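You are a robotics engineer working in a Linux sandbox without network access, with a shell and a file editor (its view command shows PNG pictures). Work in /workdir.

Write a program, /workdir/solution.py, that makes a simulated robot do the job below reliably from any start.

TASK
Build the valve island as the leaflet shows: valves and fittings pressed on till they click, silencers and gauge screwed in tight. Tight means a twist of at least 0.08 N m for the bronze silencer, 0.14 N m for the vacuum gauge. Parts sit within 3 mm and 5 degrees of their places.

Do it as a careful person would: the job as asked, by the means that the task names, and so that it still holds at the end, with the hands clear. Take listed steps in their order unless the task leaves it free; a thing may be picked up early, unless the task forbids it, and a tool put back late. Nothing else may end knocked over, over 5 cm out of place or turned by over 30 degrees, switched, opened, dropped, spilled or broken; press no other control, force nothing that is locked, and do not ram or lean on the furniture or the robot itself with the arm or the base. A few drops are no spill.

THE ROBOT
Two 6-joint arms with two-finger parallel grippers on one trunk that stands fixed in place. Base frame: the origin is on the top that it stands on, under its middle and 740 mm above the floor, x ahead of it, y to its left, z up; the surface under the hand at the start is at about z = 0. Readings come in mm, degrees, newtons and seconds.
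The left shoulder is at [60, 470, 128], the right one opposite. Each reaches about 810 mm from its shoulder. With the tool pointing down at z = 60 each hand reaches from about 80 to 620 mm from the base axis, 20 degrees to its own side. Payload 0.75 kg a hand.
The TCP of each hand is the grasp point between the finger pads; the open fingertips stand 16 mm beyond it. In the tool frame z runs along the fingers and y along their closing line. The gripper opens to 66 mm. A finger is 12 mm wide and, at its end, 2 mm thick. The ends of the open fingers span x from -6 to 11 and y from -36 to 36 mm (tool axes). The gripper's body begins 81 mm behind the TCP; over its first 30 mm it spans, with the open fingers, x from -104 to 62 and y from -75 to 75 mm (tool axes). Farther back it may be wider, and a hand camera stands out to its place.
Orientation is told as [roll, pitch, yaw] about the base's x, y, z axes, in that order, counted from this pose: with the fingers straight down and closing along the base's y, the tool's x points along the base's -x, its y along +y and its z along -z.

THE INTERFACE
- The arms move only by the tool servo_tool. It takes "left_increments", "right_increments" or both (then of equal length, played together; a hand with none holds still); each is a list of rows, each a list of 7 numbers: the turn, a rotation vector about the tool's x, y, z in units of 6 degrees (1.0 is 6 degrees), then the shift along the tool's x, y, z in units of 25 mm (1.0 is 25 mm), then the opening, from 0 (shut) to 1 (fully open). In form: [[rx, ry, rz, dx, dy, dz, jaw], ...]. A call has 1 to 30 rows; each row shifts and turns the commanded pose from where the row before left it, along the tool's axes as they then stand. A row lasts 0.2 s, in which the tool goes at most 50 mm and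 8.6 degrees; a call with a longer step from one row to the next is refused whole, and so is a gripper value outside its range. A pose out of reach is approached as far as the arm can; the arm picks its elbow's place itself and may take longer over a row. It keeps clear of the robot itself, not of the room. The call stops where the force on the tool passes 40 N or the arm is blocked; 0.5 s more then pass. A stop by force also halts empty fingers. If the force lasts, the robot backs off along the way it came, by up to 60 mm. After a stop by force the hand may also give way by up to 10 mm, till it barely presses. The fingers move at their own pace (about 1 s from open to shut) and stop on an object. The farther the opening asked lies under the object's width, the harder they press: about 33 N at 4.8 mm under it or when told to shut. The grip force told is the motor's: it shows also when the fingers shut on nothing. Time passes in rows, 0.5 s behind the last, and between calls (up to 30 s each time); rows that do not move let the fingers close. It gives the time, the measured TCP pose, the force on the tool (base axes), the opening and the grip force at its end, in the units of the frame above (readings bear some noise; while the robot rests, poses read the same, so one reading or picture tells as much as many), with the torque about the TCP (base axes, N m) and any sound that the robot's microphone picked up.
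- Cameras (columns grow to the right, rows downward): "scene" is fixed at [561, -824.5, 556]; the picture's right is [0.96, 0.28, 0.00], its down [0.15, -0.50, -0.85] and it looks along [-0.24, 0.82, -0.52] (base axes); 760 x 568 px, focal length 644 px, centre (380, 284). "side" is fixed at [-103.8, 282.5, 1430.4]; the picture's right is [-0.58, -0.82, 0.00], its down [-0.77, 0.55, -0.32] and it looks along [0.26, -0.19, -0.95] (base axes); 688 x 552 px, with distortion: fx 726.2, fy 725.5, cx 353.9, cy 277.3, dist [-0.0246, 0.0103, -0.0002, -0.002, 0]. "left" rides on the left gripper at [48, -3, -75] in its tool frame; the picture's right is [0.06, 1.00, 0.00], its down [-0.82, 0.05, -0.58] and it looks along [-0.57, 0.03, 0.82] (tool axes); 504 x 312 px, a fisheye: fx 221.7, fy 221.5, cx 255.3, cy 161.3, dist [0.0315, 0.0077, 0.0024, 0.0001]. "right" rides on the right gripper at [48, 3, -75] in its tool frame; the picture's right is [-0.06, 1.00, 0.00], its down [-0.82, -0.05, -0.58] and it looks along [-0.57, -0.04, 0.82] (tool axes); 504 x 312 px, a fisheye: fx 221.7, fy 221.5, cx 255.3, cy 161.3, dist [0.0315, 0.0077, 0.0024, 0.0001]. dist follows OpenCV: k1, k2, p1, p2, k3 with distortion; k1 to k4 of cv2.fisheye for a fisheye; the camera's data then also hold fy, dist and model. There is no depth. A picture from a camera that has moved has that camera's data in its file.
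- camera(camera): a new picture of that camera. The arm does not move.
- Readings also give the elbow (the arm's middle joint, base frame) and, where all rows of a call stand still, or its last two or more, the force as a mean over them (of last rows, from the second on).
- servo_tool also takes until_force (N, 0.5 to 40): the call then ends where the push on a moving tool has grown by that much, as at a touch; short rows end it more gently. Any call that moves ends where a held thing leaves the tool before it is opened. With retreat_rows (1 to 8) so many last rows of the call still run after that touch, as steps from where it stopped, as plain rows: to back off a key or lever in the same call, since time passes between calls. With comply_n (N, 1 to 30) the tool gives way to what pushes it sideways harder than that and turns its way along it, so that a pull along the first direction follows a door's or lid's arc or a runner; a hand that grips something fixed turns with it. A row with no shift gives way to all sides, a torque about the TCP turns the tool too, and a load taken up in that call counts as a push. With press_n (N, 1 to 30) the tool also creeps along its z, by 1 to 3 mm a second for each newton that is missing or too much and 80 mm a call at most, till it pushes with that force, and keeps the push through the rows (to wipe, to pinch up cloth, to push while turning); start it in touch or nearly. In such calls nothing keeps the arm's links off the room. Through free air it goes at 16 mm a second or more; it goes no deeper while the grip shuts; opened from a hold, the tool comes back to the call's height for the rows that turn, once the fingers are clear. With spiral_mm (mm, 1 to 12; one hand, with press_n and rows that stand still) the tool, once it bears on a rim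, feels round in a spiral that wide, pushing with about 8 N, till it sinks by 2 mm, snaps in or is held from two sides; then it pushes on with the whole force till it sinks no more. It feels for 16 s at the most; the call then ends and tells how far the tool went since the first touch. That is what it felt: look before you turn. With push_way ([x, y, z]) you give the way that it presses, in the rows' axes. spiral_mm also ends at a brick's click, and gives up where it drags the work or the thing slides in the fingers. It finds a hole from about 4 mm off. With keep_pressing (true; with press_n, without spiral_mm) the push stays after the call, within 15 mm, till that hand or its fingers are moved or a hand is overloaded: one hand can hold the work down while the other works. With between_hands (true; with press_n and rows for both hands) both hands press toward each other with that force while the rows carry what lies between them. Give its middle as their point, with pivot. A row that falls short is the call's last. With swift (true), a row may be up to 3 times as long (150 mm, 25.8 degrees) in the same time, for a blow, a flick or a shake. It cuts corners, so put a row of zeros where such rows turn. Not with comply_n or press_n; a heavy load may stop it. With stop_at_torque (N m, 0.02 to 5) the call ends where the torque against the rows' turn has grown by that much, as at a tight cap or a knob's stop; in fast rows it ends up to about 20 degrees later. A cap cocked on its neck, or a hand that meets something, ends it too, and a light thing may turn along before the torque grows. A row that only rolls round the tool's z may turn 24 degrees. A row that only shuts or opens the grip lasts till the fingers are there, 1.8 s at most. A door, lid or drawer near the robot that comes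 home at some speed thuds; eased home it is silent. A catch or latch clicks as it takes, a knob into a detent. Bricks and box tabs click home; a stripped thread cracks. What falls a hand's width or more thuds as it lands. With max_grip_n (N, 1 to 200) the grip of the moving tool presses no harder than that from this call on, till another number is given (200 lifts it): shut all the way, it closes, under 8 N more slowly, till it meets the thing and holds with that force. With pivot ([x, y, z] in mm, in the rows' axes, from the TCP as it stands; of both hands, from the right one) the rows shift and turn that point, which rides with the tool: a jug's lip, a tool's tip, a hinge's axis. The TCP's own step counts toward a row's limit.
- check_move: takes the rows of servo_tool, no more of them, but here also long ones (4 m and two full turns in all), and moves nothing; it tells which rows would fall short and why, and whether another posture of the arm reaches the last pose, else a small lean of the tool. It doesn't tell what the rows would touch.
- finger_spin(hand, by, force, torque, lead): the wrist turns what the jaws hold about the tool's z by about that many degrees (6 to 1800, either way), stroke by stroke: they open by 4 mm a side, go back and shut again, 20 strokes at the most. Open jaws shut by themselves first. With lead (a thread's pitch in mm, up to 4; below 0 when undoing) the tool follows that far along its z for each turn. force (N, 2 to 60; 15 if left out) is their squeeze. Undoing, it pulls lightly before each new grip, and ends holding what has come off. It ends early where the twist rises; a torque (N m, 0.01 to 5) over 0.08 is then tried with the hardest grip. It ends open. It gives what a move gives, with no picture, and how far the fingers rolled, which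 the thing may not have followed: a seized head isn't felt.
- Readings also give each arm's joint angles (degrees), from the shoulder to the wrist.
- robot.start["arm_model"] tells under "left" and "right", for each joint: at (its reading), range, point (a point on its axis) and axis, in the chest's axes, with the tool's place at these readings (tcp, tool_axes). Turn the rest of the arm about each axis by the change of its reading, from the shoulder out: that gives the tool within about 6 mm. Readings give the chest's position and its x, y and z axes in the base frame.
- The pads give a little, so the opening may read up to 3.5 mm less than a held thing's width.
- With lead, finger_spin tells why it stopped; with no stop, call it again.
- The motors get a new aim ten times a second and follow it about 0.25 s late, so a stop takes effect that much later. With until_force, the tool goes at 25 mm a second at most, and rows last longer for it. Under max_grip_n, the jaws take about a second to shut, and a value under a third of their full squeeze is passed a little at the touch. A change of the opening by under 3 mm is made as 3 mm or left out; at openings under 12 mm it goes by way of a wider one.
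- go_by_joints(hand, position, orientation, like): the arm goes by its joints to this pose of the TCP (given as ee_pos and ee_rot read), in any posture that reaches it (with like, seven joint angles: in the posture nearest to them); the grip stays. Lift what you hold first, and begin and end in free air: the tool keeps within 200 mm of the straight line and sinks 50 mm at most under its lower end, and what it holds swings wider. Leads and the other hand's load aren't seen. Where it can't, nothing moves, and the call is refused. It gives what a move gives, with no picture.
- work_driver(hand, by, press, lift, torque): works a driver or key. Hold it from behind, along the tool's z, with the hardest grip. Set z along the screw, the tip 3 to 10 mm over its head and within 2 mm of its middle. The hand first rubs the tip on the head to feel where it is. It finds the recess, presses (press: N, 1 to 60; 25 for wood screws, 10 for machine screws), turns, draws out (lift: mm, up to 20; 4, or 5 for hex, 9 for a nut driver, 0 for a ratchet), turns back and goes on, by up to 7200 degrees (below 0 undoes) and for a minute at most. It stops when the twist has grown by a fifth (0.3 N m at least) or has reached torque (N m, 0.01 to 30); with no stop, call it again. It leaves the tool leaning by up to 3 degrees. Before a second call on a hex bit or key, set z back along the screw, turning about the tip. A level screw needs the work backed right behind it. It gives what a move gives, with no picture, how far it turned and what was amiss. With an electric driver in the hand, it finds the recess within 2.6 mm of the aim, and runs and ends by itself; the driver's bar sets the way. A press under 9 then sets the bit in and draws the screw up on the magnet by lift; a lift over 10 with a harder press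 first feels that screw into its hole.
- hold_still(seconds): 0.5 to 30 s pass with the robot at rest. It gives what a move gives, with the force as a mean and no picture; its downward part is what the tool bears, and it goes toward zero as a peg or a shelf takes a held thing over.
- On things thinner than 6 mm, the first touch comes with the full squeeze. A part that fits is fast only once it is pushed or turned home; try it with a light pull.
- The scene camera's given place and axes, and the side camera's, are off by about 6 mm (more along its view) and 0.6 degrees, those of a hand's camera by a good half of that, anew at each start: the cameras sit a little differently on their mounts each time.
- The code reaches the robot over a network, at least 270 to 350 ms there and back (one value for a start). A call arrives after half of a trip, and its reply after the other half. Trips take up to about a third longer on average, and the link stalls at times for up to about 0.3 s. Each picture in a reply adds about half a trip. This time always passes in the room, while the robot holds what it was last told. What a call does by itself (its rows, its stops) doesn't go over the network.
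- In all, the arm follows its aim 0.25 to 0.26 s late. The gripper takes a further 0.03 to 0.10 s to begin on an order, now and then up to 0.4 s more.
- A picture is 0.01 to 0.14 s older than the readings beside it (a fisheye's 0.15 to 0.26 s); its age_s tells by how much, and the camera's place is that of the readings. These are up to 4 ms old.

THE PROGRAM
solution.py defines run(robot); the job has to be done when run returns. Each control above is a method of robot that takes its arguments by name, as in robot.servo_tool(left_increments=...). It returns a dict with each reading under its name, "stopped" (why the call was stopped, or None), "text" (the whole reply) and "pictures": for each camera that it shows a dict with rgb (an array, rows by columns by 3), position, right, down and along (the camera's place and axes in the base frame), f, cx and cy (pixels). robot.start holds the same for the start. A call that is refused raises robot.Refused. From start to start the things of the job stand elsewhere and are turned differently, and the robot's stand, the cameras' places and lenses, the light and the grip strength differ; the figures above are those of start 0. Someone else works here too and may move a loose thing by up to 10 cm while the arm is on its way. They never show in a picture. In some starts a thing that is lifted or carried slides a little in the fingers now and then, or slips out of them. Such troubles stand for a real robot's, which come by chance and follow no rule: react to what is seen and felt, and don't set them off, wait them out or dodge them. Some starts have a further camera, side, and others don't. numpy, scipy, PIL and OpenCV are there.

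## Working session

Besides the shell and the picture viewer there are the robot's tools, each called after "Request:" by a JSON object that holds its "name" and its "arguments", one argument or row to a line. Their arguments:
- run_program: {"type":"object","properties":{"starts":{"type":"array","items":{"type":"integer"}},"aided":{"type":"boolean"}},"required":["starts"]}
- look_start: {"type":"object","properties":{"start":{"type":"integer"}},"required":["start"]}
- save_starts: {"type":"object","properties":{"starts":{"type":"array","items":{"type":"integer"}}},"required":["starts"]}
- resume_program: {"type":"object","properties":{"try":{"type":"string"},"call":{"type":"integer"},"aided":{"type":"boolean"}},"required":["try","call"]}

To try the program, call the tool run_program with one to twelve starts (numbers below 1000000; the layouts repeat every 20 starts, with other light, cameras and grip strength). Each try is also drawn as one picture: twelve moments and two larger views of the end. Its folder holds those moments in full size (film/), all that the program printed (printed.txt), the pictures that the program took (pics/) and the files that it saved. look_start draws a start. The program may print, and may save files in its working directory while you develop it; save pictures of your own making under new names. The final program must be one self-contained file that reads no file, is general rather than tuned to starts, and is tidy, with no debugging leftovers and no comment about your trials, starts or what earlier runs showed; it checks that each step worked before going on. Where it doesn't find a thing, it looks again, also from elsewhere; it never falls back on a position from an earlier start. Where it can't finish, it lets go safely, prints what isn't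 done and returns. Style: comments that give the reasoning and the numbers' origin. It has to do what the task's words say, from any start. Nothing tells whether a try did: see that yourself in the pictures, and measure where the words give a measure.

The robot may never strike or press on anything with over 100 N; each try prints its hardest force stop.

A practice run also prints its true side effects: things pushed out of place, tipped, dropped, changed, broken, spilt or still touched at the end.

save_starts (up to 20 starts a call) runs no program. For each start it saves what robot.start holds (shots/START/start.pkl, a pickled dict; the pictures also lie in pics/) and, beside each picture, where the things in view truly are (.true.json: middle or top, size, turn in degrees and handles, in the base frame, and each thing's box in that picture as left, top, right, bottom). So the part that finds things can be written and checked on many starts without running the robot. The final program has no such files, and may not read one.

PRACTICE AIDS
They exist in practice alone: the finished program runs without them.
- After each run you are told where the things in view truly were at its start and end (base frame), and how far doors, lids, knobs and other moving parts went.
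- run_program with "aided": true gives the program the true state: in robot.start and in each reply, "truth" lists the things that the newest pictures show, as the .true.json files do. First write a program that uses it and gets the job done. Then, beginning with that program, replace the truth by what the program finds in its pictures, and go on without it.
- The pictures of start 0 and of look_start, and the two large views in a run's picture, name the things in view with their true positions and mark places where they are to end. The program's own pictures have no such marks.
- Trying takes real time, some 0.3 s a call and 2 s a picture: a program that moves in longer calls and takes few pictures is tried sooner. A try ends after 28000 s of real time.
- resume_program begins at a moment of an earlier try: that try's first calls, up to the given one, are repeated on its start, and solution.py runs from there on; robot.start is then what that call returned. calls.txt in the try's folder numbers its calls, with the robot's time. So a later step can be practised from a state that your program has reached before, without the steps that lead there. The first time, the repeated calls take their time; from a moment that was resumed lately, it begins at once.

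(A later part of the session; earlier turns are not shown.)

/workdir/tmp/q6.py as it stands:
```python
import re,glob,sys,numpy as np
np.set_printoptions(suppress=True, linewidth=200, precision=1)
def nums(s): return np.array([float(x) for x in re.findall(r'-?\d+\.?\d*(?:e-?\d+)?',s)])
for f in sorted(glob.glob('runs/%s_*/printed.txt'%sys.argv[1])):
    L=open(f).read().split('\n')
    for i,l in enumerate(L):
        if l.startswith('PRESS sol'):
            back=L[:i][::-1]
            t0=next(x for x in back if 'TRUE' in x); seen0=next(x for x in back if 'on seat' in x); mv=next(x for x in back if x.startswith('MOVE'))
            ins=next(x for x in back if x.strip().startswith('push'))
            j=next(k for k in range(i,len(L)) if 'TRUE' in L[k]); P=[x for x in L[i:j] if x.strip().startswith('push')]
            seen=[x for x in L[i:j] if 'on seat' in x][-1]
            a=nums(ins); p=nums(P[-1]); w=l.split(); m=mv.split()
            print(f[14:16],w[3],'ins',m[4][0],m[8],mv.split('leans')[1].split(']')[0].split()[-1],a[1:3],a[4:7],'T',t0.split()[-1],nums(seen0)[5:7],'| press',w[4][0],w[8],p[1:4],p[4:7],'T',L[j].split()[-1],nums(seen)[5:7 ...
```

Request:
{"name": "run_program", "arguments": {
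  "starts": [62,63,64,65,66,67,68,69,70,71],
  "aided": true
}}

```text
start 62: the program ran to its end; ended at 2153 s after 1197 calls; force stops 0; side effects: none; picture: runs/023_start62/film.png
truly, at the start (base frame, mm): manifold block middle [359.0, -10.0, 25.0], turned -79.0 degrees; valve seal middle [430.0, 383.0, 18.0], turned -90.0 degrees; valve seal middle [430.0, 327.0, 18.0], turned -90.0 degrees; valve seal middle [430.0, 271.0, 18.0], turned -90.0 degrees; valve seal middle [430.0, 215.0, 18.0], turned -90.0 degrees; solenoid valve middle [392.0, -239.0, 19.0], turned -169.0 degrees; push-in fitting middle [542.0, 329.0, 8.0], turned 153.0 degrees; solenoid valve middle [244.0, -316.0, 19.0], turned 125.0 degrees; push-in fitting middle [225.0, 144.0, 8.0], turned 157.0 degrees; solenoid valve middle [363.0, -365.0, 19.0], turned -101.0 degrees; push-in fitting middle [289.0, 449.0, 8.0], turned -69.0 degrees; solenoid valve middle [537.0, -341.0, 11.0], turned -106.0 degrees; push-in fitting middle [347.0, 391.0, 16.0], turned -64.0 degrees; bronze silencer middle [226.0, -433.0, 10.0], turned 12.0 degrees; bronze silencer middle [331.0, -455.0, 10.0], turned -86.0 degrees; vacuum gauge middle [274.0, -368.0, 29.0], turned -100.0 degrees
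truly, at the end (base frame, mm): manifold block middle [359.0, -10.0, 25.0], turned -79.0 degrees; valve seal middle [372.0, 15.0, 37.0], turned -79.0 degrees; valve seal middle [380.0, -28.0, 37.0], turned -79.0 degrees; valve seal middle [364.0, 58.0, 37.0], turned -78.0 degrees; valve seal middle [388.0, -72.0, 37.0], turned -79.0 degrees; solenoid valve middle [381.0, -28.0, 66.0], turned -79.0 degrees; push-in fitting middle [327.0, -38.0, 41.0], turned -95.0 degrees; solenoid valve middle [364.0, 58.0, 66.0], turned -78.0 degrees; push-in fitting middle [319.0, 5.0, 41.0], turned 143.0 degrees; solenoid valve middle [372.0, 15.0, 66.0], turned -79.0 degrees; push-in fitting middle [311.0, 48.0, 41.0], turned -40.0 degrees; solenoid valve middle [389.0, -72.0, 66.0], turned -79.0 degrees; push-in fitting middle [336.0, -82.0, 41.0], turned -171.0 degrees; bronze silencer middle [308.0, 105.0, 50.0], turned -148.0 degrees; bronze silencer middle [363.0, 115.0, 50.0], turned -138.0 degrees; vacuum gauge middle [381.0, -130.0, 48.0], turned -46.0 degrees

start 63: the program ran to its end; ended at 2263 s after 1220 calls; force stops 0; side effects: none; picture: runs/023_start63/film.png
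truly, at the start (base frame, mm): manifold block middle [367.0, -7.0, 25.0], turned -84.0 degrees; valve seal middle [430.0, 383.0, 18.0], turned -90.0 degrees; valve seal middle [430.0, 327.0, 18.0], turned -90.0 degrees; valve seal middle [430.0, 271.0, 18.0], turned -90.0 degrees; valve seal middle [430.0, 215.0, 18.0], turned -90.0 degrees; solenoid valve middle [218.0, -358.0, 17.0], turned -179.0 degrees; push-in fitting middle [338.0, 201.0, 16.0], turned 96.0 degrees; solenoid valve middle [430.0, -350.0, 19.0], turned 46.0 degrees; push-in fitting middle [248.0, 171.0, 10.0], turned -114.0 degrees; solenoid valve middle [515.0, -327.0, 15.0], turned 1.0 degrees; push-in fitting middle [295.0, 447.0, 8.0], turned 80.0 degrees; solenoid valve middle [214.0, -263.0, 17.0], turned -179.0 degrees; push-in fitting middle [236.0, 443.0, 8.0], turned -49.0 degrees; bronze silencer middle [376.0, -431.0, 18.0], turned 85.0 degrees; bronze silencer middle [425.0, -232.0, 18.0], turned -23.0 degrees; vacuum gauge middle [520.0, -422.0, 21.0], turned -136.0 degrees
truly, at the end (base frame, mm): manifold block middle [367.0, -7.0, 25.0], turned -83.0 degrees; valve seal middle [382.0, 17.0, 37.0], turned -84.0 degrees; valve seal middle [392.0, -70.0, 37.0], turned -84.0 degrees; valve seal middle [377.0, 61.0, 37.0], turned -84.0 degrees; valve seal middle [387.0, -26.0, 37.0], turned -83.0 degrees; solenoid valve middle [392.0, -71.0, 66.0], turned -84.0 degrees; push-in fitting middle [339.0, -76.0, 41.0], turned 155.0 degrees; solenoid valve middle [382.0, 17.0, 66.0], turned -83.0 degrees; push-in fitting middle [334.0, -33.0, 41.0], turned -174.0 degrees; solenoid valve middle [377.0, 61.0, 66.0], turned -83.0 degrees; push-in fitting middle [329.0, 11.0, 41.0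], turned -68.0 degrees; solenoid valve middle [387.0, -27.0, 66.0], turned -83.0 degrees; push-in fitting middle [324.0, 55.0, 41.0], turned 54.0 degrees; bronze silencer middle [325.0, 111.0, 50.0], turned 143.0 degrees; bronze silencer middle [381.0, 118.0, 50.0], turned 91.0 degrees; vacuum gauge middle [381.0, -128.0, 48.0], turned -109.0 degrees

start 64: the program ran to its end; ended at 2004 s after 1085 calls; force stops 0; side effects: none; picture: runs/023_start64/film.png
truly, at the start (base frame, mm): manifold block middle [403.0, -11.0, 25.0], turned -90.0 degrees; valve seal middle [427.0, 383.0, 18.0], turned -95.0 degrees; valve seal middle [421.0, 327.0, 18.0], turned -95.0 degrees; valve seal middle [416.0, 272.0, 18.0], turned -95.0 degrees; valve seal middle [411.0, 216.0, 18.0], turned -95.0 degrees; solenoid valve middle [486.0, -416.0, 17.0], turned 0.0 degrees; push-in fitting middle [478.0, 374.0, 16.0], turned 120.0 degrees; solenoid valve middle [249.0, -248.0, 19.0], turned 5.0 degrees; push-in fitting middle [228.0, 131.0, 8.0], turned -69.0 degrees; solenoid valve middle [396.0, -411.0, 19.0], turned -90.0 degrees; push-in fitting middle [226.0, 203.0, 16.0], turned -48.0 degrees; solenoid valve middle [379.0, -242.0, 19.0], turned 61.0 degrees; push-in fitting middle [473.0, 228.0, 16.0], turned 156.0 degrees; bronze silencer middle [231.0, -357.0, 18.0], turned 111.0 degrees; bronze silencer middle [235.0, -304.0, 18.0], turned -108.0 degrees; vacuum gauge middle [314.0, -372.0, 29.0], turned -56.0 degrees
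truly, at the end (base frame, mm): manifold block middle [403.0, -11.0, 25.0], turned -90.0 degrees; valve seal middle [421.0, 11.0, 37.0], turned -90.0 degrees; valve seal middle [421.0, -32.0, 37.0], turned -91.0 degrees; valve seal middle [422.0, 55.0, 37.0], turned -90.0 degrees; valve seal middle [421.0, -76.0, 37.0], turned -91.0 degrees; solenoid valve middle [421.0, -77.0, 66.0], turned -90.0 degrees; push-in fitting middle [367.0, -32.0, 41.0], turned 150.0 degrees; solenoid valve middle [421.0, 11.0, 66.0], turned -90.0 degrees; push-in fitting middle [367.0, 12.0, 41.0], turned 162.0 degrees; solenoid valve middle [421.0, -33.0, 66.0], turned -90.0 degrees; push-in fitting middle [368.0, 56.0, 41.0], turned 161.0 degrees; solenoid valve middle [422.0, 55.0, 66.0], turned -90.0 degrees; push-in fitting middle [367.0, -76.0, 41.0], turned 119.0 degrees; bronze silencer middle [376.0, 111.0, 50.0], turned 121.0 degrees; bronze silencer middle [432.0, 111.0, 50.0], turned 108.0 degrees; vacuum gauge middle [402.0, -133.0, 48.0], turned -59.0 degrees

start 65: the program ran to its end; ended at 2412 s after 1262 calls; force stops 0; side effects: none; picture: runs/023_start65/film.png
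truly, at the start (base frame, mm): manifold block middle [390.0, -12.0, 25.0], turned -90.0 degrees; valve seal middle [430.0, 383.0, 18.0], turned -90.0 degrees; valve seal middle [430.0, 327.0, 18.0], turned -90.0 degrees; valve seal middle [430.0, 271.0, 18.0], turned -90.0 degrees; valve seal middle [430.0, 215.0, 18.0], turned -90.0 degrees; solenoid valve middle [213.0, -320.0, 18.0], turned -175.0 degrees; push-in fitting middle [420.0, 441.0, 8.0], turned 95.0 degrees; solenoid valve middle [488.0, -282.0, 16.0], turned 5.0 degrees; push-in fitting middle [454.0, 157.0, 8.0], turned -83.0 degrees; solenoid valve middle [521.0, -362.0, 14.0], turned -1.0 degrees; push-in fitting middle [482.0, 58.0, 8.0], turned 162.0 degrees; solenoid valve middle [375.0, -275.0, 19.0], turned -3.0 degrees; push-in fitting middle [518.0, 263.0, 8.0], turned 60.0 degrees; bronze silencer middle [226.0, -264.0, 18.0], turned 51.0 degrees; bronze silencer middle [215.0, -423.0, 10.0], turned 11.0 degrees; vacuum gauge middle [499.0, -425.0, 21.0], turned 103.0 degrees
truly, at the end (base frame, mm): manifold block middle [390.0, -12.0, 25.0], turned -90.0 degrees; valve seal middle [408.0, 53.0, 37.0], turned -90.0 degrees; valve seal middle [408.0, -78.0, 37.0], turned 91.0 degrees; valve seal middle [408.0, -35.0, 37.0], turned -90.0 degrees; valve seal middle [408.0, 10.0, 37.0], turned -90.0 degrees; solenoid valve middle [408.0, -78.0, 66.0], turned -90.0 degrees; push-in fitting middle [354.0, -78.0, 41.0], turned 161.0 degrees; solenoid valve middle [408.0, -34.0, 66.0], turned -90.0 degrees; push-in fitting middle [354.0, 54.0, 41.0], turned -57.0 degrees; solenoid valve middle [408.0, 10.0, 66.0], turned -90.0 degrees; push-in fitting middle [354.0, 10.0, 41.0], turned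 -137.0 degrees; solenoid valve middle [408.0, 54.0, 66.0], turned -89.0 degrees; push-in fitting middle [354.0, -34.0, 41.0], turned -136.0 degrees; bronze silencer middle [418.0, 110.0, 50.0], turned 102.0 degrees; bronze silencer middle [362.0, 110.0, 50.0], turned 105.0 degrees; vacuum gauge middle [390.0, -134.0, 48.0], turned 70.0 degrees

start 66: the program ran to its end; ended at 2362 s after 1283 calls; force stops 0; side effects: none; picture: runs/023_start66/film.png
truly, at the start (base frame, mm): manifold block middle [401.0, -15.0, 25.0], turned -90.0 degrees; valve seal middle [427.0, 392.0, 18.0], turned -92.0 degrees; valve seal middle [425.0, 336.0, 18.0], turned -92.0 degrees; valve seal middle [424.0, 280.0, 18.0], turned -92.0 degrees; valve seal middle [422.0, 224.0, 18.0], turned -92.0 degrees; solenoid valve middle [346.0, -366.0, 19.0], turned 86.0 degrees; push-in fitting middle [508.0, 399.0, 8.0], turned 21.0 degrees; solenoid valve middle [450.0, -305.0, 19.0], turned 73.0 degrees; push-in fitting middle [477.0, 273.0, 16.0], turned 115.0 degrees; solenoid valve middle [596.0, -359.0, 11.0], turned 77.0 degrees; push-in fitting middle [221.0, 354.0, 8.0], turned -177.0 degrees; solenoid valve middle [202.0, -335.0, 15.0], turned 176.0 degrees; push-in fitting middle [477.0, 181.0, 14.0], turned -70.0 degrees; bronze silencer middle [237.0, -283.0, 18.0], turned -49.0 degrees; bronze silencer middle [346.0, -466.0, 10.0], turned -71.0 degrees; vacuum gauge middle [324.0, -217.0, 29.0], turned 101.0 degrees
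truly, at the end (base frame, mm): manifold block middle [401.0, -15.0, 25.0], turned -91.0 degrees; valve seal middle [419.0, -82.0, 37.0], turned -91.0 degrees; valve seal middle [419.0, -38.0, 37.0], turned -91.0 degrees; valve seal middle [419.0, 50.0, 37.0], turned -91.0 degrees; valve seal middle [419.0, 7.0, 37.0], turned -91.0 degrees; solenoid valve middle [419.0, 6.0, 66.0], turned -90.0 degrees; push-in fitting middle [365.0, 7.0, 41.0], turned 29.0 degrees; solenoid valve middle [420.0, 50.0, 66.0], turned -90.0 degrees; push-in fitting middle [364.0, -81.0, 41.0], turned -158.0 degrees; solenoid valve middle [419.0, -38.0, 66.0], turned -90.0 degrees; push-in fitting middle [366.0, 51.0, 41.0], turned 141.0 degrees; solenoid valve middle [418.0, -82.0, 66.0], turned -90.0 degrees; push-in fitting middle [365.0, -37.0, 41.0], turned -139.0 degrees; bronze silencer middle [430.0, 107.0, 50.0], turned -36.0 degrees; bronze silencer middle [374.0, 107.0, 50.0], turned -105.0 degrees; vacuum gauge middle [400.0, -137.0, 48.0], turned 70.0 degrees

start 67: the program ran to its end; ended at 2605 s after 1361 calls; force stops 0; side effects: none; picture: runs/023_start67/film.png
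truly, at the start (base frame, mm): manifold block middle [390.0, 88.0, 25.0], turned -90.0 degrees; valve seal middle [422.0, 482.0, 18.0], turned -91.0 degrees; valve seal middle [421.0, 426.0, 18.0], turned -91.0 degrees; valve seal middle [420.0, 370.0, 18.0], turned -91.0 degrees; valve seal middle [419.0, 314.0, 18.0], turned -91.0 degrees; solenoid valve middle [238.0, -191.0, 19.0], turned -180.0 degrees; push-in fitting middle [261.0, 336.0, 16.0], turned 47.0 degrees; solenoid valve middle [455.0, -235.0, 19.0], turned -10.0 degrees; push-in fitting middle [319.0, 284.0, 16.0], turned 89.0 degrees; solenoid valve middle [615.0, -197.0, 11.0], turned -40.0 degrees; push-in fitting middle [430.0, 534.0, 9.0], turned 83.0 degrees; solenoid valve middle [292.0, -121.0, 19.0], turned 120.0 degrees; push-in fitting middle [541.0, 325.0, 8.0], turned -35.0 degrees; bronze silencer middle [470.0, -102.0, 18.0], turned -12.0 degrees; bronze silencer middle [418.0, -142.0, 18.0], turned 136.0 degrees; vacuum gauge middle [280.0, -325.0, 29.0], turned 21.0 degrees
truly, at the end (base frame, mm): manifold block middle [390.0, 88.0, 25.0], turned -90.0 degrees; valve seal middle [408.0, 154.0, 37.0], turned -91.0 degrees; valve seal middle [408.0, 110.0, 37.0], turned -90.0 degrees; valve seal middle [408.0, 22.0, 37.0], turned -90.0 degrees; valve seal middle [408.0, 65.0, 37.0], turned -91.0 degrees; solenoid valve middle [408.0, 110.0, 66.0], turned -90.0 degrees; push-in fitting middle [354.0, 66.0, 41.0], turned -177.0 degrees; solenoid valve middle [408.0, 154.0, 66.0], turned -91.0 degrees; push-in fitting middle [354.0, 110.0, 41.0], turned 170.0 degrees; solenoid valve middle [408.0, 22.0, 66.0], turned -90.0 degrees; push-in fitting middle [354.0, 22.0, 41.0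], turned 146.0 degrees; solenoid valve middle [408.0, 66.0, 66.0], turned -90.0 degrees; push-in fitting middle [354.0, 154.0, 41.0], turned 157.0 degrees; bronze silencer middle [362.0, 210.0, 50.0], turned 92.0 degrees; bronze silencer middle [418.0, 210.0, 50.0], turned -27.0 degrees; vacuum gauge middle [390.0, -34.0, 48.0], turned 71.0 degrees

start 68: the program ran to its end; ended at 2185 s after 1183 calls; force stops 0; side effects: none; picture: runs/023_start68/film.png
truly, at the start (base frame, mm): manifold block middle [390.0, 48.0, 25.0], turned -95.0 degrees; valve seal middle [430.0, 433.0, 18.0], turned -90.0 degrees; valve seal middle [430.0, 377.0, 18.0], turned -90.0 degrees; valve seal middle [430.0, 321.0, 18.0], turned -90.0 degrees; valve seal middle [430.0, 265.0, 18.0], turned -90.0 degrees; solenoid valve middle [349.0, -165.0, 19.0], turned 124.0 degrees; push-in fitting middle [370.0, 443.0, 16.0], turned -89.0 degrees; solenoid valve middle [466.0, -384.0, 19.0], turned -98.0 degrees; push-in fitting middle [251.0, 244.0, 16.0], turned 123.0 degrees; solenoid valve middle [251.0, -191.0, 19.0], turned 103.0 degrees; push-in fitting middle [269.0, 381.0, 16.0], turned 53.0 degrees; solenoid valve middle [250.0, -308.0, 19.0], turned 137.0 degrees; push-in fitting middle [327.0, 449.0, 16.0], turned -42.0 degrees; bronze silencer middle [422.0, -296.0, 18.0], turned -52.0 degrees; bronze silencer middle [409.0, -351.0, 18.0], turned 113.0 degrees; vacuum gauge middle [231.0, -388.0, 21.0], turned -88.0 degrees
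truly, at the end (base frame, mm): manifold block middle [387.0, 44.0, 25.0], turned -94.0 degrees; valve seal middle [407.0, 65.0, 37.0], turned -93.0 degrees; valve seal middle [401.0, -23.0, 37.0], turned -93.0 degrees; valve seal middle [410.0, 109.0, 37.0], turned -94.0 degrees; solenoid valve middle [401.0, -23.0, 66.0], turned -94.0 degrees; push-in fitting middle [350.0, 25.0, 41.0], turned -156.0 degrees; solenoid valve middle [404.0, 21.0, 66.0], turned -94.0 degrees; push-in fitting middle [353.0, 69.0, 41.0], turned -180.0 degrees; solenoid valve middle [409.0, 109.0, 66.0], turned -93.0 degrees; push-in fitting middle [347.0, -19.0, 41.0], turned 178.0 degrees; solenoid valve middle [407.0, 65.0, 66.0], turned -93.0 degrees; push-in fitting middle [356.0, 113.0, 41.0], turned -144.0 degrees; bronze silencer middle [367.0, 168.0, 50.0], turned 133.0 degrees; bronze silencer middle [423.0, 164.0, 50.0], turned -18.0 degrees; vacuum gauge middle [380.0, -77.0, 48.0], turned -128.0 degrees; teal t-shirt middle [353.0, -537.0, 36.0], its own corners (two of the hem, then the upper outer ends) [[357.0, -617.0, 5.0], [349.0, -544.0, 5.0], [451.0, -488.0, 5.0], [276.0, -592.0, 5.0]], the middle of its top edge [376.0, -453.0, 9.0], 20% lying open

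start 69: the program ran to its end; ended at 2626 s after 1392 calls; force stops 0; side effects: none; picture: runs/023_start69/film.png
truly, at the start (base frame, mm): manifold block middle [368.0, 100.0, 25.0], turned -89.0 degrees; valve seal middle [430.0, 483.0, 18.0], turned -90.0 degrees; valve seal middle [430.0, 427.0, 18.0], turned -90.0 degrees; valve seal middle [430.0, 371.0, 18.0], turned -90.0 degrees; valve seal middle [430.0, 315.0, 18.0], turned -90.0 degrees; solenoid valve middle [412.0, -115.0, 19.0], turned -3.0 degrees; push-in fitting middle [403.0, 541.0, 8.0], turned -145.0 degrees; solenoid valve middle [414.0, -194.0, 35.0], turned -90.0 degrees; push-in fitting middle [232.0, 322.0, 10.0], turned -174.0 degrees; solenoid valve middle [203.0, -240.0, 16.0], turned 180.0 degrees; push-in fitting middle [276.0, 410.0, 16.0], turned 144.0 degrees; solenoid valve middle [427.0, -336.0, 19.0], turned -64.0 degrees; push-in fitting middle [484.0, 156.0, 8.0], turned 59.0 degrees; bronze silencer middle [492.0, -206.0, 16.0], turned 127.0 degrees; bronze silencer middle [504.0, -339.0, 10.0], turned -49.0 degrees; vacuum gauge middle [283.0, -137.0, 29.0], turned -131.0 degrees
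truly, at the end (base frame, mm): manifold block middle [368.0, 100.0, 25.0], turned -89.0 degrees; valve seal middle [387.0, 35.0, 37.0], turned -89.0 degrees; valve seal middle [384.0, 166.0, 37.0], turned -89.0 degrees; valve seal middle [385.0, 122.0, 37.0], turned -90.0 degrees; valve seal middle [386.0, 78.0, 37.0], turned -89.0 degrees; solenoid valve middle [385.0, 122.0, 66.0], turned -88.0 degrees; push-in fitting middle [330.0, 165.0, 41.0], turned -173.0 degrees; solenoid valve middle [384.0, 167.0, 66.0], turned -89.0 degrees; push-in fitting middle [331.0, 121.0, 41.0], turned -150.0 degrees; solenoid valve middle [386.0, 78.0, 66.0], turned -88.0 degrees; push-in fitting middle [333.0, 33.0, 41.0], turned -120.0 degrees; solenoid valve middle [387.0, 34.0, 66.0], turned -89.0 degrees; push-in fitting middle [332.0, 77.0, 41.0], turned -145.0 degrees; bronze silencer middle [393.0, 223.0, 50.0], turned -39.0 degrees; bronze silencer middle [337.0, 221.0, 50.0], turned 76.0 degrees; vacuum gauge middle [370.0, -22.0, 48.0], turned -147.0 degrees

start 70: the program ran to its end; ended at 2249 s after 1190 calls; force stops 0; side effects: none; picture: runs/023_start70/film.png
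truly, at the start (base frame, mm): manifold block middle [376.0, 35.0, 25.0], turned -81.0 degrees; valve seal middle [430.0, 433.0, 18.0], turned -90.0 degrees; valve seal middle [430.0, 377.0, 18.0], turned -90.0 degrees; valve seal middle [430.0, 321.0, 18.0], turned -90.0 degrees; valve seal middle [430.0, 265.0, 18.0], turned -90.0 degrees; solenoid valve middle [250.0, -250.0, 19.0], turned 71.0 degrees; push-in fitting middle [261.0, 269.0, 16.0], turned 147.0 degrees; solenoid valve middle [485.0, -284.0, 19.0], turned -78.0 degrees; push-in fitting middle [354.0, 487.0, 8.0], turned -163.0 degrees; solenoid valve middle [222.0, -333.0, 16.0], turned -178.0 degrees; push-in fitting middle [346.0, 421.0, 16.0], turned 43.0 degrees; solenoid valve middle [524.0, -317.0, 16.0], turned -35.0 degrees; push-in fitting middle [249.0, 427.0, 16.0], turned -141.0 degrees; bronze silencer middle [511.0, -367.0, 10.0], turned -162.0 degrees; bronze silencer middle [331.0, -185.0, 18.0], turned -115.0 degrees; vacuum gauge middle [342.0, -382.0, 29.0], turned -48.0 degrees
truly, at the end (base frame, mm): manifold block middle [376.0, 35.0, 25.0], turned -81.0 degrees; valve seal middle [397.0, 16.0, 37.0], turned -80.0 degrees; valve seal middle [382.0, 103.0, 37.0], turned -81.0 degrees; valve seal middle [390.0, 59.0, 37.0], turned -82.0 degrees; valve seal middle [404.0, -27.0, 37.0], turned -80.0 degrees; solenoid valve middle [383.0, 103.0, 66.0], turned -81.0 degrees; push-in fitting middle [344.0, 7.0, 41.0], turned -174.0 degrees; solenoid valve middle [390.0, 59.0, 66.0], turned -81.0 degrees; push-in fitting middle [329.0, 94.0, 41.0], turned 145.0 degrees; solenoid valve middle [404.0, -27.0, 66.0], turned -80.0 degrees; push-in fitting middle [337.0, 51.0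, 41.0], turned -170.0 degrees; solenoid valve middle [397.0, 16.0, 66.0], turned -81.0 degrees; push-in fitting middle [351.0, -36.0, 41.0], turned -155.0 degrees; bronze silencer middle [384.0, 160.0, 50.0], turned -62.0 degrees; bronze silencer middle [328.0, 151.0, 50.0], turned 131.0 degrees; vacuum gauge middle [395.0, -85.0, 48.0], turned -74.0 degrees

start 71: the program ran to its end; ended at 2205 s after 1153 calls; force stops 0; side effects: none; picture: runs/023_start71/film.png
truly, at the start (base frame, mm): manifold block middle [404.0, -3.0, 25.0], turned -85.0 degrees; valve seal middle [430.0, 383.0, 18.0], turned -90.0 degrees; valve seal middle [430.0, 327.0, 18.0], turned -90.0 degrees; valve seal middle [430.0, 271.0, 18.0], turned -90.0 degrees; valve seal middle [430.0, 215.0, 18.0], turned -90.0 degrees; solenoid valve middle [455.0, -256.0, 19.0], turned 178.0 degrees; push-in fitting middle [457.0, 449.0, 8.0], turned -71.0 degrees; solenoid valve middle [236.0, -249.0, 19.0], turned -174.0 degrees; push-in fitting middle [282.0, 396.0, 16.0], turned -106.0 degrees; solenoid valve middle [501.0, -406.0, 17.0], turned -3.0 degrees; push-in fitting middle [531.0, 243.0, 8.0], turned -159.0 degrees; solenoid valve middle [314.0, -417.0, 19.0], turned 77.0 degrees; push-in fitting middle [495.0, 236.0, 16.0], turned 169.0 degrees; bronze silencer middle [443.0, -358.0, 18.0], turned 34.0 degrees; bronze silencer middle [260.0, -313.0, 18.0], turned 60.0 degrees; vacuum gauge middle [516.0, -285.0, 21.0], turned 67.0 degrees
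truly, at the end (base frame, mm): manifold block middle [404.0, -3.0, 25.0], turned -85.0 degrees; valve seal middle [420.0, 21.0, 37.0], turned -86.0 degrees; valve seal middle [424.0, -23.0, 37.0], turned -84.0 degrees; valve seal middle [428.0, -67.0, 37.0], turned -85.0 degrees; valve seal middle [415.0, 64.0, 37.0], turned -85.0 degrees; solenoid valve middle [420.0, 20.0, 66.0], turned -84.0 degrees; push-in fitting middle [362.0, 59.0, 41.0], turned 85.0 degrees; solenoid valve middle [424.0, -24.0, 66.0], turned -85.0 degrees; push-in fitting middle [374.0, -72.0, 41.0], turned -175.0 degrees; solenoid valve middle [428.0, -67.0, 66.0], turned -85.0 degrees; push-in fitting middle [366.0, 15.0, 41.0], turned 177.0 degrees; solenoid valve middle [415.0, 64.0, 66.0], turned -84.0 degrees; push-in fitting middle [370.0, -28.0, 41.0], turned -149.0 degrees; bronze silencer middle [364.0, 116.0, 50.0], turned 124.0 degrees; bronze silencer middle [420.0, 121.0, 50.0], turned 111.0 degrees; vacuum gauge middle [415.0, -124.0, 48.0], turned 91.0 degrees
```

```bash
cd /workdir; rm -rf tmp/src_023; cp -r src tmp/src_023; for s in 62 63 64 65 66 67 68 69 70 71; do echo == $s; grep -E 'Trouble|STOP|Giving|Not done|built|Error|no click|cpu' runs/023_start$s/printed.txt | cut -c1-170; done; python3 tmp/q6.py 023
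```

```text
== 62
The valve island is built.
cpu 294.885596128 clock 2153.3
== 63
Trouble: the arm can't come near.
Trouble: a valve seal is not where it was.
The valve island is built.
cpu 303.500848175 clock 2262.5
== 64
The valve island is built.
cpu 273.520315984 clock 2003.9
== 65
   STOP ['clock: 808.2', 'stopped in row 5 (right hand): the held thing left the tool; the commanded pose is now the measured one'] [-0.9 -0.6 -0.5]
Trouble: the arm was stopped on its way.
The valve island is built.
cpu 346.690409444 clock 2411.8
== 66
Trouble: a push-in fitting is not where it was.
The valve island is built.
cpu 319.845143086 clock 2362.0
== 67
   STOP ['clock: 693.6', 'head pan, tilt: [8.8, 58.3]', 'stopped in row 7 (left hand): the held thing left the tool; the commanded pose is now the measured one'] [-1.2  1
Trouble: a solenoid valve has slipped out of the fingers.
Trouble: a solenoid valve is not where it was.
The valve island is built.
cpu 379.23912474 clock 2604.6
== 68
The valve island is built.
cpu 286.39595354 clock 2184.5
== 69
   STOP ['clock: 1030.4', 'stopped in row 7 (right hand): the held thing left the tool; the commanded pose is now the measured one'] [-1.4 -2.8  0. ]
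Trouble: the arm was stopped on its way.
    no click [-0.49  0.21  1.74 -0.8   0.04 -1.08]
   STOP ['clock: 2245.8', 'stopped in row 14 (left hand): the held thing left the tool; the commanded pose is now the measured one'] [ 1.   0.5 -2.4]
Trouble: the arm was stopped on its way.
The valve island is built.
cpu 371.033326705 clock 2626.3
== 70
   STOP ['clock: 1106.1', 'stopped in row 16 (right hand): the held thing left the tool; the commanded pose is now the measured one'] [ 1.6 -0.1 -0.5]
Trouble: the arm was stopped on its way.
The valve island is built.
cpu 304.619063606 clock 2248.7
== 71
The valve island is built.
cpu 282.788171518 clock 2204.6
62 0 ins r 56.0 50. [-0.4  0.4] [ 2.6  2.3 23.3] T 1 [ 0.8 -1.2] | press l 0 [-0.9  0.6  0.5] [-2.5  3.3 27.6] T 0 [0.8 0.3]
62 1 ins r 56.0 50. [ 0.1 -0.7] [-1.7 -1.5 19.5] T 1 [ 0.2 -0.3] | press l 10 [-0.1  0.4  0.7] [ 2.7 -3.6 25.1] T 0 [1.1 0.3]
62 2 ins r 56.0 50. [-0.1 -0.5] [ 4.3  3.3 21. ] T 1 [ 0.1 -0.5] | press r 0 [-1.5 -0.2  1.4] [ 0.8  1.6 31. ] T 0 [ 0.5 -0.2]
62 3 ins r 56.0 50. [-0.2 -0.1] [-0.3 -2.9 19.6] T 1 [0.7 0.2] | press r 0 [-0.7 -0.2  1.3] [ 2.1  3.5 27.4] T 0 [0.5 0. ]
63 0 ins r 56.0 50. [0.2 0.2] [ 2.2  5.9 24.9] T 0 [ 0.7 -1.3] | press l 0 [0.2 0.9 2.1] [ 1.3 -0.2 34.5] T 0 [0.6 0.5]
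63 1 ins r 56.0 40. [ 0.9 -0.7] [ 0.9  2.  22.4] T 0 [-0.7 -0. ] | press l 10 [0.4 0.9 3.1] [ 0.9 -2.4 27.1] T 0 [ 0.2 -0.4]
63 2 ins r 56.0 50. [ 0.4 -0.3] [ 3.9  4.  20.5] T 0 [-0.1  0.3] | press r 0 [ 0.1 -0.7  1.8] [-1.5 -2.1 29.3] T 0 [0.5 1.1]
63 3 ins r 56.0 50. [ 0.7 -0.5] [-1.3  1.4 20.8] T 0 [0.1 0.7] | press r 0 [0.3 0.2 1.3] [ 1.8  1.6 25. ] T 0 [0.1 1.3]
64 0 ins r 56.0 50. [ 0.2 -0.2] [ 2.4  3.1 25.5] T 0 [0.2 0.7] | press l 10 [-0.1 -0.3  2. ] [ 0.  -0.7 27.7] T 0 [-0.1  0.5]
64 1 ins r 56.0 50. [-0.4  0.7] [ 3.6  6.2 22.5] T 0 [ 0.2 -0.9] | press r 20 [-1.2  0.9  0.2] [ 0.4  2.5 30.7] T 0 [ 0.2 -0.8]
64 2 ins r 56.0 50. [ 0.5 -0.3] [-0.5  0.5 20.3] T 1 [-0.4 -0.3] | press r 10 [-0.6  0.2  1.1] [ 0.4  3.3 25.9] T 0 [0.2 0.3]
64 3 ins r 56.0 50. [-0.3 -0.2] [ 2.3  3.3 19.8] T 0 [ 0.1 -0.1] | press r 0 [-1.1  1.1  1.1] [ 3.1  3.3 32.9] T 0 [-0.7  0.4]
65 0 ins r 56.0 50. [0.  0.2] [ 3.4  3.3 24.6] T 1 [ 0.5 -1.9] | press l 0 [0.  1.7 0.4] [ 0.8  0.3 26.2] T 0 [-0.   0.4]
65 1 ins r 56.0 50. [ 0.7 -0.6] [ 2.5  3.6 21.8] T 1 [0.1 0.5] | press l 10 [-0.6 -0.7  1.4] [ 0.8 -2.7 27.7] T 0 [ 1.2 -0.5]
65 2 ins r 56.0 50. [-0.3 -0.3] [ 1.   0.7 18.1] T 1 [ 0.8 -0.2] | press r 10 [-0.4 -0.2  2. ] [ 2.8  3.1 28.4] T 0 [1.1 0.6]
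65 3 ins r 56.0 50. [-0.2 -0.7] [-0.2  2.9 20. ] T 1 [0.3 0.6] | press r 0 [-0.7 -0.5  1.2] [-1.  -1.1 28.8] T 0 [-0.8 -1. ]
66 0 ins r 56.0 40. [ 0.1 -0.4] [ 3.4  3.9 24.2] T 1 [-0.1 -0.2] | press l 10 [0.5 0.3 2.2] [ 0.6 -0.4 25.9] T 0 [0.5 0.8]
66 1 ins r 56.0 40. [-0.2 -0.2] [ 2.1  4.2 22.3] T 1 [0.5 2.3] | press l 20 [-0.7  0.   0. ] [ 1.1 -3.1 24.2] T 0 [0.8 0.5]
66 2 ins r 56.0 50. [-0.1  0.4] [ 0.6  4.4 22.4] T 2 [-0.4  0.3] | press r 10 [-1.1  0.2  0.7] [ 0.4  1.5 26.4] T 0 [0.9 0.2]
66 3 ins r 56.0 50. [ 0.6 -0.7] [ 1.5  3.7 20.4] T 2 [-0.9  0.1] | press r 0 [-1.  -0.   0.4] [-0.9 -1.6 24.8] T 0 [0.7 0.2]
67 0 ins l 56.0 0. [ 0.5 -0.3] [ 2.3 -1.7 21.4] T 0 [-0.2 -0.1] | press l 0 [ 0.7 -0.2  0.8] [ 2.6 -3.3 24.9] T 0 [1.2 0.2]
67 1 ins r 56.0 40. [-0.5 -0.7] [ 3.4  3.9 23.3] T 0 [-1.4 -0.6] | press l 0 [ 1.4 -0.8  0.6] [ 2.1 -3.7 25.7] T 0 [0.1 0.2]
67 2 ins r 56.0 50. [-0.8 -0.6] [ 5.   8.3 18. ] T 2 [ 0.7 -2.7] | press l 0 [-1.4  1.1 -0.5] [-2.7  1.3 24.6] T 0 [-0.8  0.2]
67 3 ins r 56.0 50. [-0.1 -0.4] [ 4.5  8.1 20.1] T 0 [ 0.8 -0. ] | press l 10 [-1.1  0.7  1.1] [ 0.1 -1.1 27.2] T 0 [0.2 0.6]
68 0 ins r 56.0 50. [ 0.1 -1.4] [ 4.1  8.6 21.4] T 3 [0.8 1.9] | press l 0 [-1.   1.3 -0.7] [-0.9  0.5 26.4] T 0 [ 0.3 -0.2]
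68 1 ins r 56.0 50. [-0.3 -0.3] [ 5.   8.1 26.4] T 0 [ 0.7 -0.7] | press l 0 [-2.   1.3 -0.2] [-2.6  2.7 29.3] T 0 [0.7 0.4]
68 2 ins r 56.0 50. [ 0.3 -1. ] [ 2.7  4.3 21.2] T 1 [ 0.5 -0.5] | press l 10 [0.1 0.8 0.9] [-1.3 -0.2 25. ] T 0 [0.2 0.1]
68 3 ins r 56.0 50. [ 0.4 -0.7] [ 4.9  4.7 21.2] T 0 [0.9 0.1] | press r 10 [-1.1 -0.3  3.7] [ 0.9  1.6 26.8] T 0 [1.1 0.4]
69 0 ins l 56.0 0. [0.3 0.5] [ 1.2 -2.8 18.5] T 1 [ 0.4 -0.2] | press l 0 [-1.4  0.4  1.7] [-0.9 -0.5 28.2] T 0 [0.8 0.1]
69 1 ins r 56.0 50. [-0.1  0.8] [ 5.4  7.8 25.9] T 0 [0.8 0.6] | press l 0 [ 0.1 -0.3  1.1] [ 2.8 -2.7 26.1] T 0 [0.3 0. ]
69 2 ins r 56.0 60. [-0.3  0.2] [ 3.8  8.4 25.1] T 0 [0.7 0.4] | press l 0 [-0.1  0.2  1.2] [ 0.4 -1.1 29.1] T 0 [ 0.5 -0.1]
69 3 ins r 56.0 50. [-0.  -0.3] [ 2.2  4.5 17.6] T 1 [-0.4 -0.3] | press l 0 [ 0.3 -0.8  2.2] [-0.4  0.6 24.4] T 0 [0.6 0.7]
70 0 ins r 56.0 50. [0.5 0.2] [ 4.4  6.6 23.8] T 0 [0.1 0.2] | press l 0 [-0.3  0.   2.4] [ 2.3 -2.2 27.9] T 0 [1.1 0.2]
70 1 ins r 56.0 50. [-0.  -0.2] [ 4.4  8.5 19.7] T 1 [0.1 0.2] | press l 0 [-0.5  0.8  1.3] [ 0.1  0.7 24.8] T 0 [ 0.5 -0.2]
70 2 ins r 56.0 50. [-0.  -0.3] [-0.2  2.1 21.2] T 0 [0.1 0.1] | press l 10 [0.2 1.  1.8] [ 3.7 -2.1 28.6] T 0 [ 0.4 -0.2]
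70 3 ins r 56.0 50. [ 0.3 -0.7] [ 0.   1.8 17.9] T 1 [-0.2 -0.6] | press r 10 [-0.9 -1.4  1.1] [ 0.3 -2.3 28.5] T 0 [0.6 0.6]
71 0 ins r 56.0 50. [ 0.2 -0.3] [ 1.3  3.8 18.1] T 1 [ 0.1 -1.6] | press l 0 [-0.2  1.6  0.8] [ 1.1 -0.4 25.8] T 0 [0.5 0.1]
71 1 ins r 56.0 40. [ 0.7 -0.5] [ 1.7  4.5 21.8] T 0 [-0.1  0.4] | press l 10 [0.3 0.1 2.4] [ 2.1 -3.4 24.9] T 0 [ 0.8 -0.1]
71 2 ins r 56.0 50. [ 1.1 -0.5] [ 4.8  4.5 23.6] T 0 [0.3 0.1] | press r 10 [-0.3 -0.   2.9] [ 0.2 -0.1 24.3] T 0 [0.1 0.8]
71 3 ins r 56.0 50. [ 1.  -0.7] [ 3.6  3.8 18.8] T 0 [0.4 0.5] | press r 0 [-0.1  0.1  3.6] [-1.2 -1.3 24.6] T 0 [0.1 0.9]
```

View /workdir/runs/023_start68/film.png

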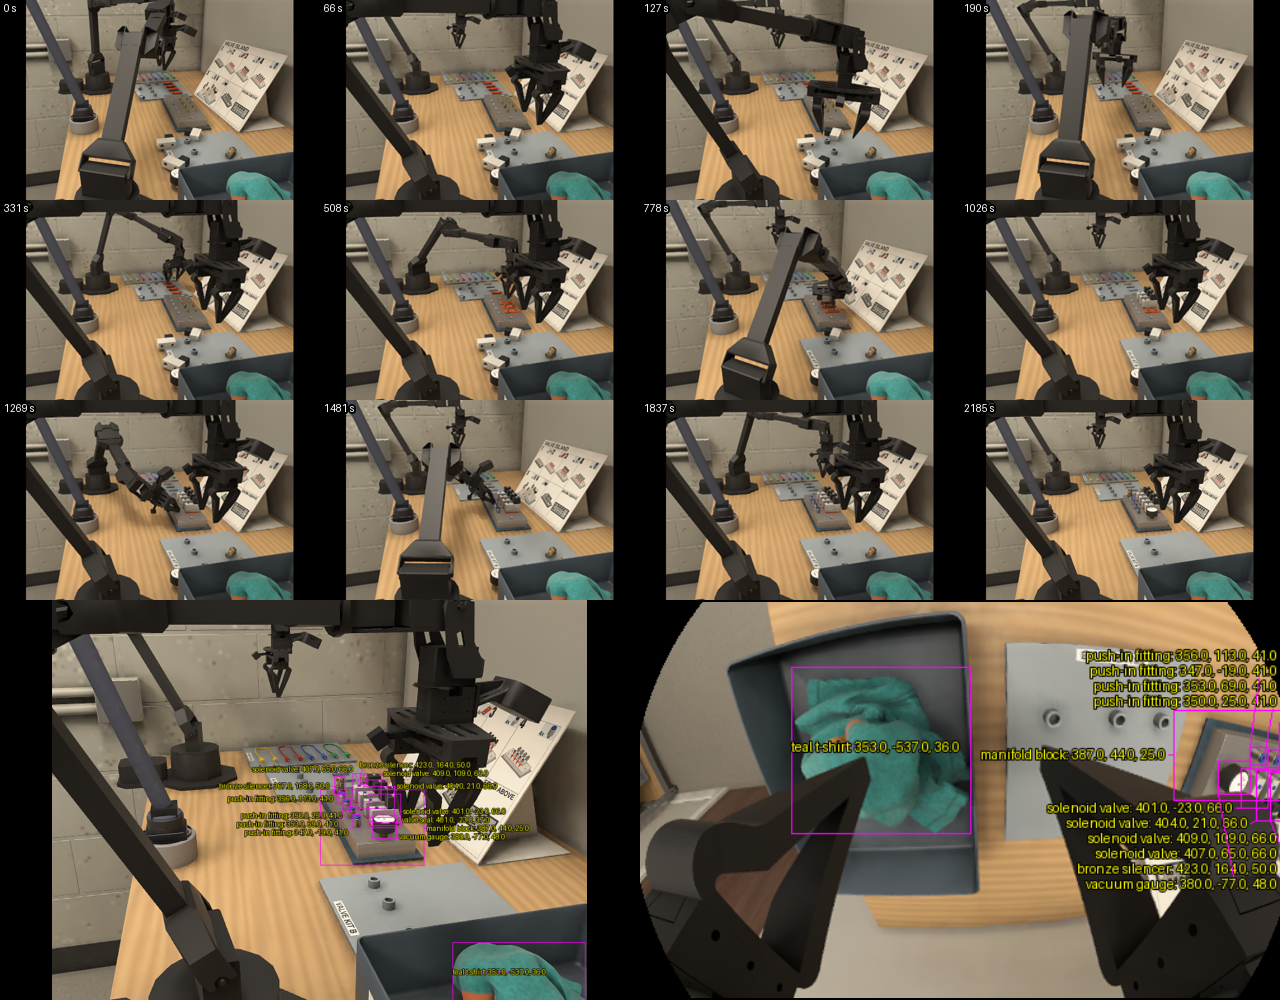

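```bash
cd /workdir && python3 tmp/check.py 023 2>&1 | tail -30 | cut -c1-220; grep -n -B12 -A22 "can't come near" runs/023_start63/printed.txt | cut -c1-200
```

```text
023_start62 15 
023_start63 15 
023_start64 15 
023_start65 15 
023_start66 15 
023_start67 15 
023_start68 15 
023_start69 15 
023_start70 15 
023_start71 15 
52-    examine valve seal 1.33 [429.41 268.2   20.51] 2.0
53-      near left tray 0.61 [ 0.91 -0.51  1.71]
54-      near valve seal 1.17 2.6
55-MOVE valve seal 1 left seat cost 5.6 56 66.0 leans [ 9. 10.] t 404.5
56-    hover 1.44 1.0
57-      funnel [-0.51 -0.49 -0.37] [-0.03 -0.01  0.23]
58-    lower [-0.27  0.26  2.78] [0.  0.4 1.5]
59-    lower [ 0.05  0.03 -0.06] [ 1.4 -0.6  2.1]
60-    shut 55.8 56 [-0.46  0.74 -1.64]
61-    in hand 1.31 [-0.62 -0.18  1.17] tilt 2.5 55.8
62-    in hand 1.05 [ 1.02  0.16 -0.98] tilt 5.1 55.8
63-    block 0.75 [-0.46 -0.54  0.07  0.13  0.04 -0.09]
64:Trouble: the arm can't come near.
65-    in hand 1.2 [-0.04 -0.02  2.87] tilt 7.5 55.8
66-    lower [ 0.04 -0.04  2.39] [ 0.5 -0.3  1.7]
67-    lower [-0.05 -0.34  0.39] [-0.2  0.4  2.4]
68-    set 1.6380667595542278 [-0.2  0.4  2.4]
69-    follow block 0.66 [-0.2  -0.04 -0.33 -0.01  0.09 -0.03]
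70-  [call 237 pic 95]
71-    examine valve seal 1.42 [428.93 212.41  19.99] 0.9
72-      near left tray 0.61 [ 0.26 -0.95  1.35]
73-MOVE valve seal 1 left seat cost 5.6 56 66.0 leans [10. 10.] t 500.8
74-    hover 1.42 0.9
75-      funnel [-0.71  0.1  -0.32] [-0.03 -0.17  0.13]
76-    lower [0.   0.43 0.12] [ 0.1 -0.9  1.6]
77-    shut 55.8 56 [-0.29  0.59 -1.56]
78-    in hand 1.35 [-0.65 -0.15  0.63] tilt 1.0 55.8
79-    in hand 1.28 [-0.1   0.04  0.5 ] tilt 0.9 55.8
80-    block 0.78 [-0.4  -0.76  0.22  0.08  0.09 -0.15]
81-      funnel [-0.37  0.63 -0.37] [ 0.05 -0.14 -0.23]
82-    lower [-0.56  0.45 10.8 ] [0.3 0.5 1.6]
83-    lower [-0.04 -0.17  6.01] [ 1.6 -1.9  1.8]
84-    lower [ 0.05 -0.04  2.67] [ 1.8 -0.6  1. ]
85-    lower [-0.15 -0.37  0.93] [ 1.2  0.  11. ]
86-    block 0.64 [-0.34 -0.49  0.13  0.1   0.04 -0.11]
```

```bash
cd /workdir && grep -n -B22 -A22 "no click" runs/023_start69/printed.txt | cut -c1-160; grep -n -E "block wide|follow block" runs/023_start68/printed.txt
```

```text
405-      funnel [-0.02  0.05  0.27] [0.3  0.09 0.09]
406-    lower [-0.03 -0.99  3.58] [0.6 0.  1.6] snap
407-    lower [ 0.4  -0.47  0.56] [ 0.1 -2.   0.5] snap
408-    shut 14.4 16 [1.42 0.75 1.48]
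409-    in hand 0.9 [-0.31  0.05 -0.89] tilt 0.6 14.4
410-      route (14, 18, 4, 20) 20 70 0
411-    in hand 0.95 [-0.03 -0.03 -0.08] tilt 0.4 14.4
412-    block 0.87 [-0.69  0.27 -0.23  0.04  0.01 -0.04]
413-      funnel [-0.7   0.45 -0.32] [ 0.18 -0.36 -0.34]
414-    lower [-1.01  1.34 10.62] [-0.2  1.4  1.1]
415-    lower [-0.22  1.01  8.36] [-1.2 -1.1  2.7]
416-    lower [-0.02  0.68  8.1 ] [-3.9 -2.4 10.3]
417-    seek 1586.4 ['uch: [-0.8, 0.4, -2.9]'] False
418-    after seek [-0.11  0.96 -0.16] [-1.  -1.8  3.9]
419-    push 10 [-0.67 -0.27 -0.55] [-0.6 -1.7 13. ] set()
420-    push 15 [-0.54 -0.18 -0.58] [-1.7 -0.4 17.2] set()
421-    push 19 [-0.44 -0.1  -0.59] [-1.4 -4.  17.1] set()
422-    push 22 [-0.44  0.06 -0.67] [-0.9 -0.8 22.9] set()
423-    push 25 [-0.43  0.08 -0.74] [-0.7 -0.1 25.2] set()
424-    push 28 [-0.43  0.08 -0.74] [-1.3 -2.6 26.7] set()
425-    push 31 [-0.5   0.13 -0.9 ] [-1.8  0.9 31.5] set()
426-    in hand 0.84 [ 1.7   0.12 -0.95] tilt 1.1 14.3
427:    no click [-0.49  0.21  1.74 -0.8   0.04 -1.08]
428-    block 0.87 [-0.78  0.01 -0.1   0.03  0.01 -0.  ]
429-    on seat push-in fitting 1 0.8 [-0.36 -0.01  2.46 -0.12  0.37 -1.38]
430-    TRUE glance [332.0, 77.0, 42.0] tilt 0
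431-  [call 833 pic 185]
432-PRESS push-in fitting 1 left cost 0.5 lean 0 t 1525.7
433-      route (14, 18, 4, 20) 40 0 0
434-      funnel [-0.02 -0.36 -0.24] [-0.17 -0.05  0.32]
435-    lower [ 0.2  -0.39  2.11] [-0.6 -0.1  8.3]
436-    lower [ 0.73 -0.7   1.73] [-0.8 -0.5 15. ]
437-    lower [ 0.85 -0.84  1.73] [-1.1  0.  16.6]
438-    push 10 [ 0.15 -0.11 -0.02] [-1.7  0.7  7.1] set()
439-    push 15 [ 0.14 -0.   -0.14] [ 1.  -2.2 15.2] set()
440-    push 19 [-0.14 -0.01 -0.35] [-0.6  0.3 15. ] set()
441-    push 22 [-0.01 -0.01 -0.43] [-0.9 -0.1 19.7] set()
442-    push 25 [ 0.06 -0.02 -0.51] [-0.4 -1.  23.4] set()
443-      heard snap in ['bear', 'push', 'press_from_above'] 1639.3
444-    push 28 [-0.09 -0.54 -1.31] [ 1.2 -1.1 25.4] {'snap'}
445-  [call 856 pic 185]
446-    block 0.75 [-0.07  0.1   0.02  0.09 -0.04  0.1 ]
447-    on seat push-in fitting 2 0.86 [-0.41 -0.1   0.54  0.16  0.11  2.1 ]
448-    TRUE inspect [332.0, 77.0, 41.0] tilt 0
449-  [call 862 pic 187]
127:      block wide 0.59 0.61 [ 0.11 -0.85  0.72  0.12  0.01  0.1 ]
171:      block wide 0.53 0.56 [ 0.21 -1.26  1.04  0.08  0.04 -0.31]
344:      block wide 0.58 0.58 [ 0.25 -0.62 -0.04  0.06 -0.05  0.07]
533:      block wide 0.44 0.28 [ 1.25  4.81 -0.13 -0.03  0.02  2.25]
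```

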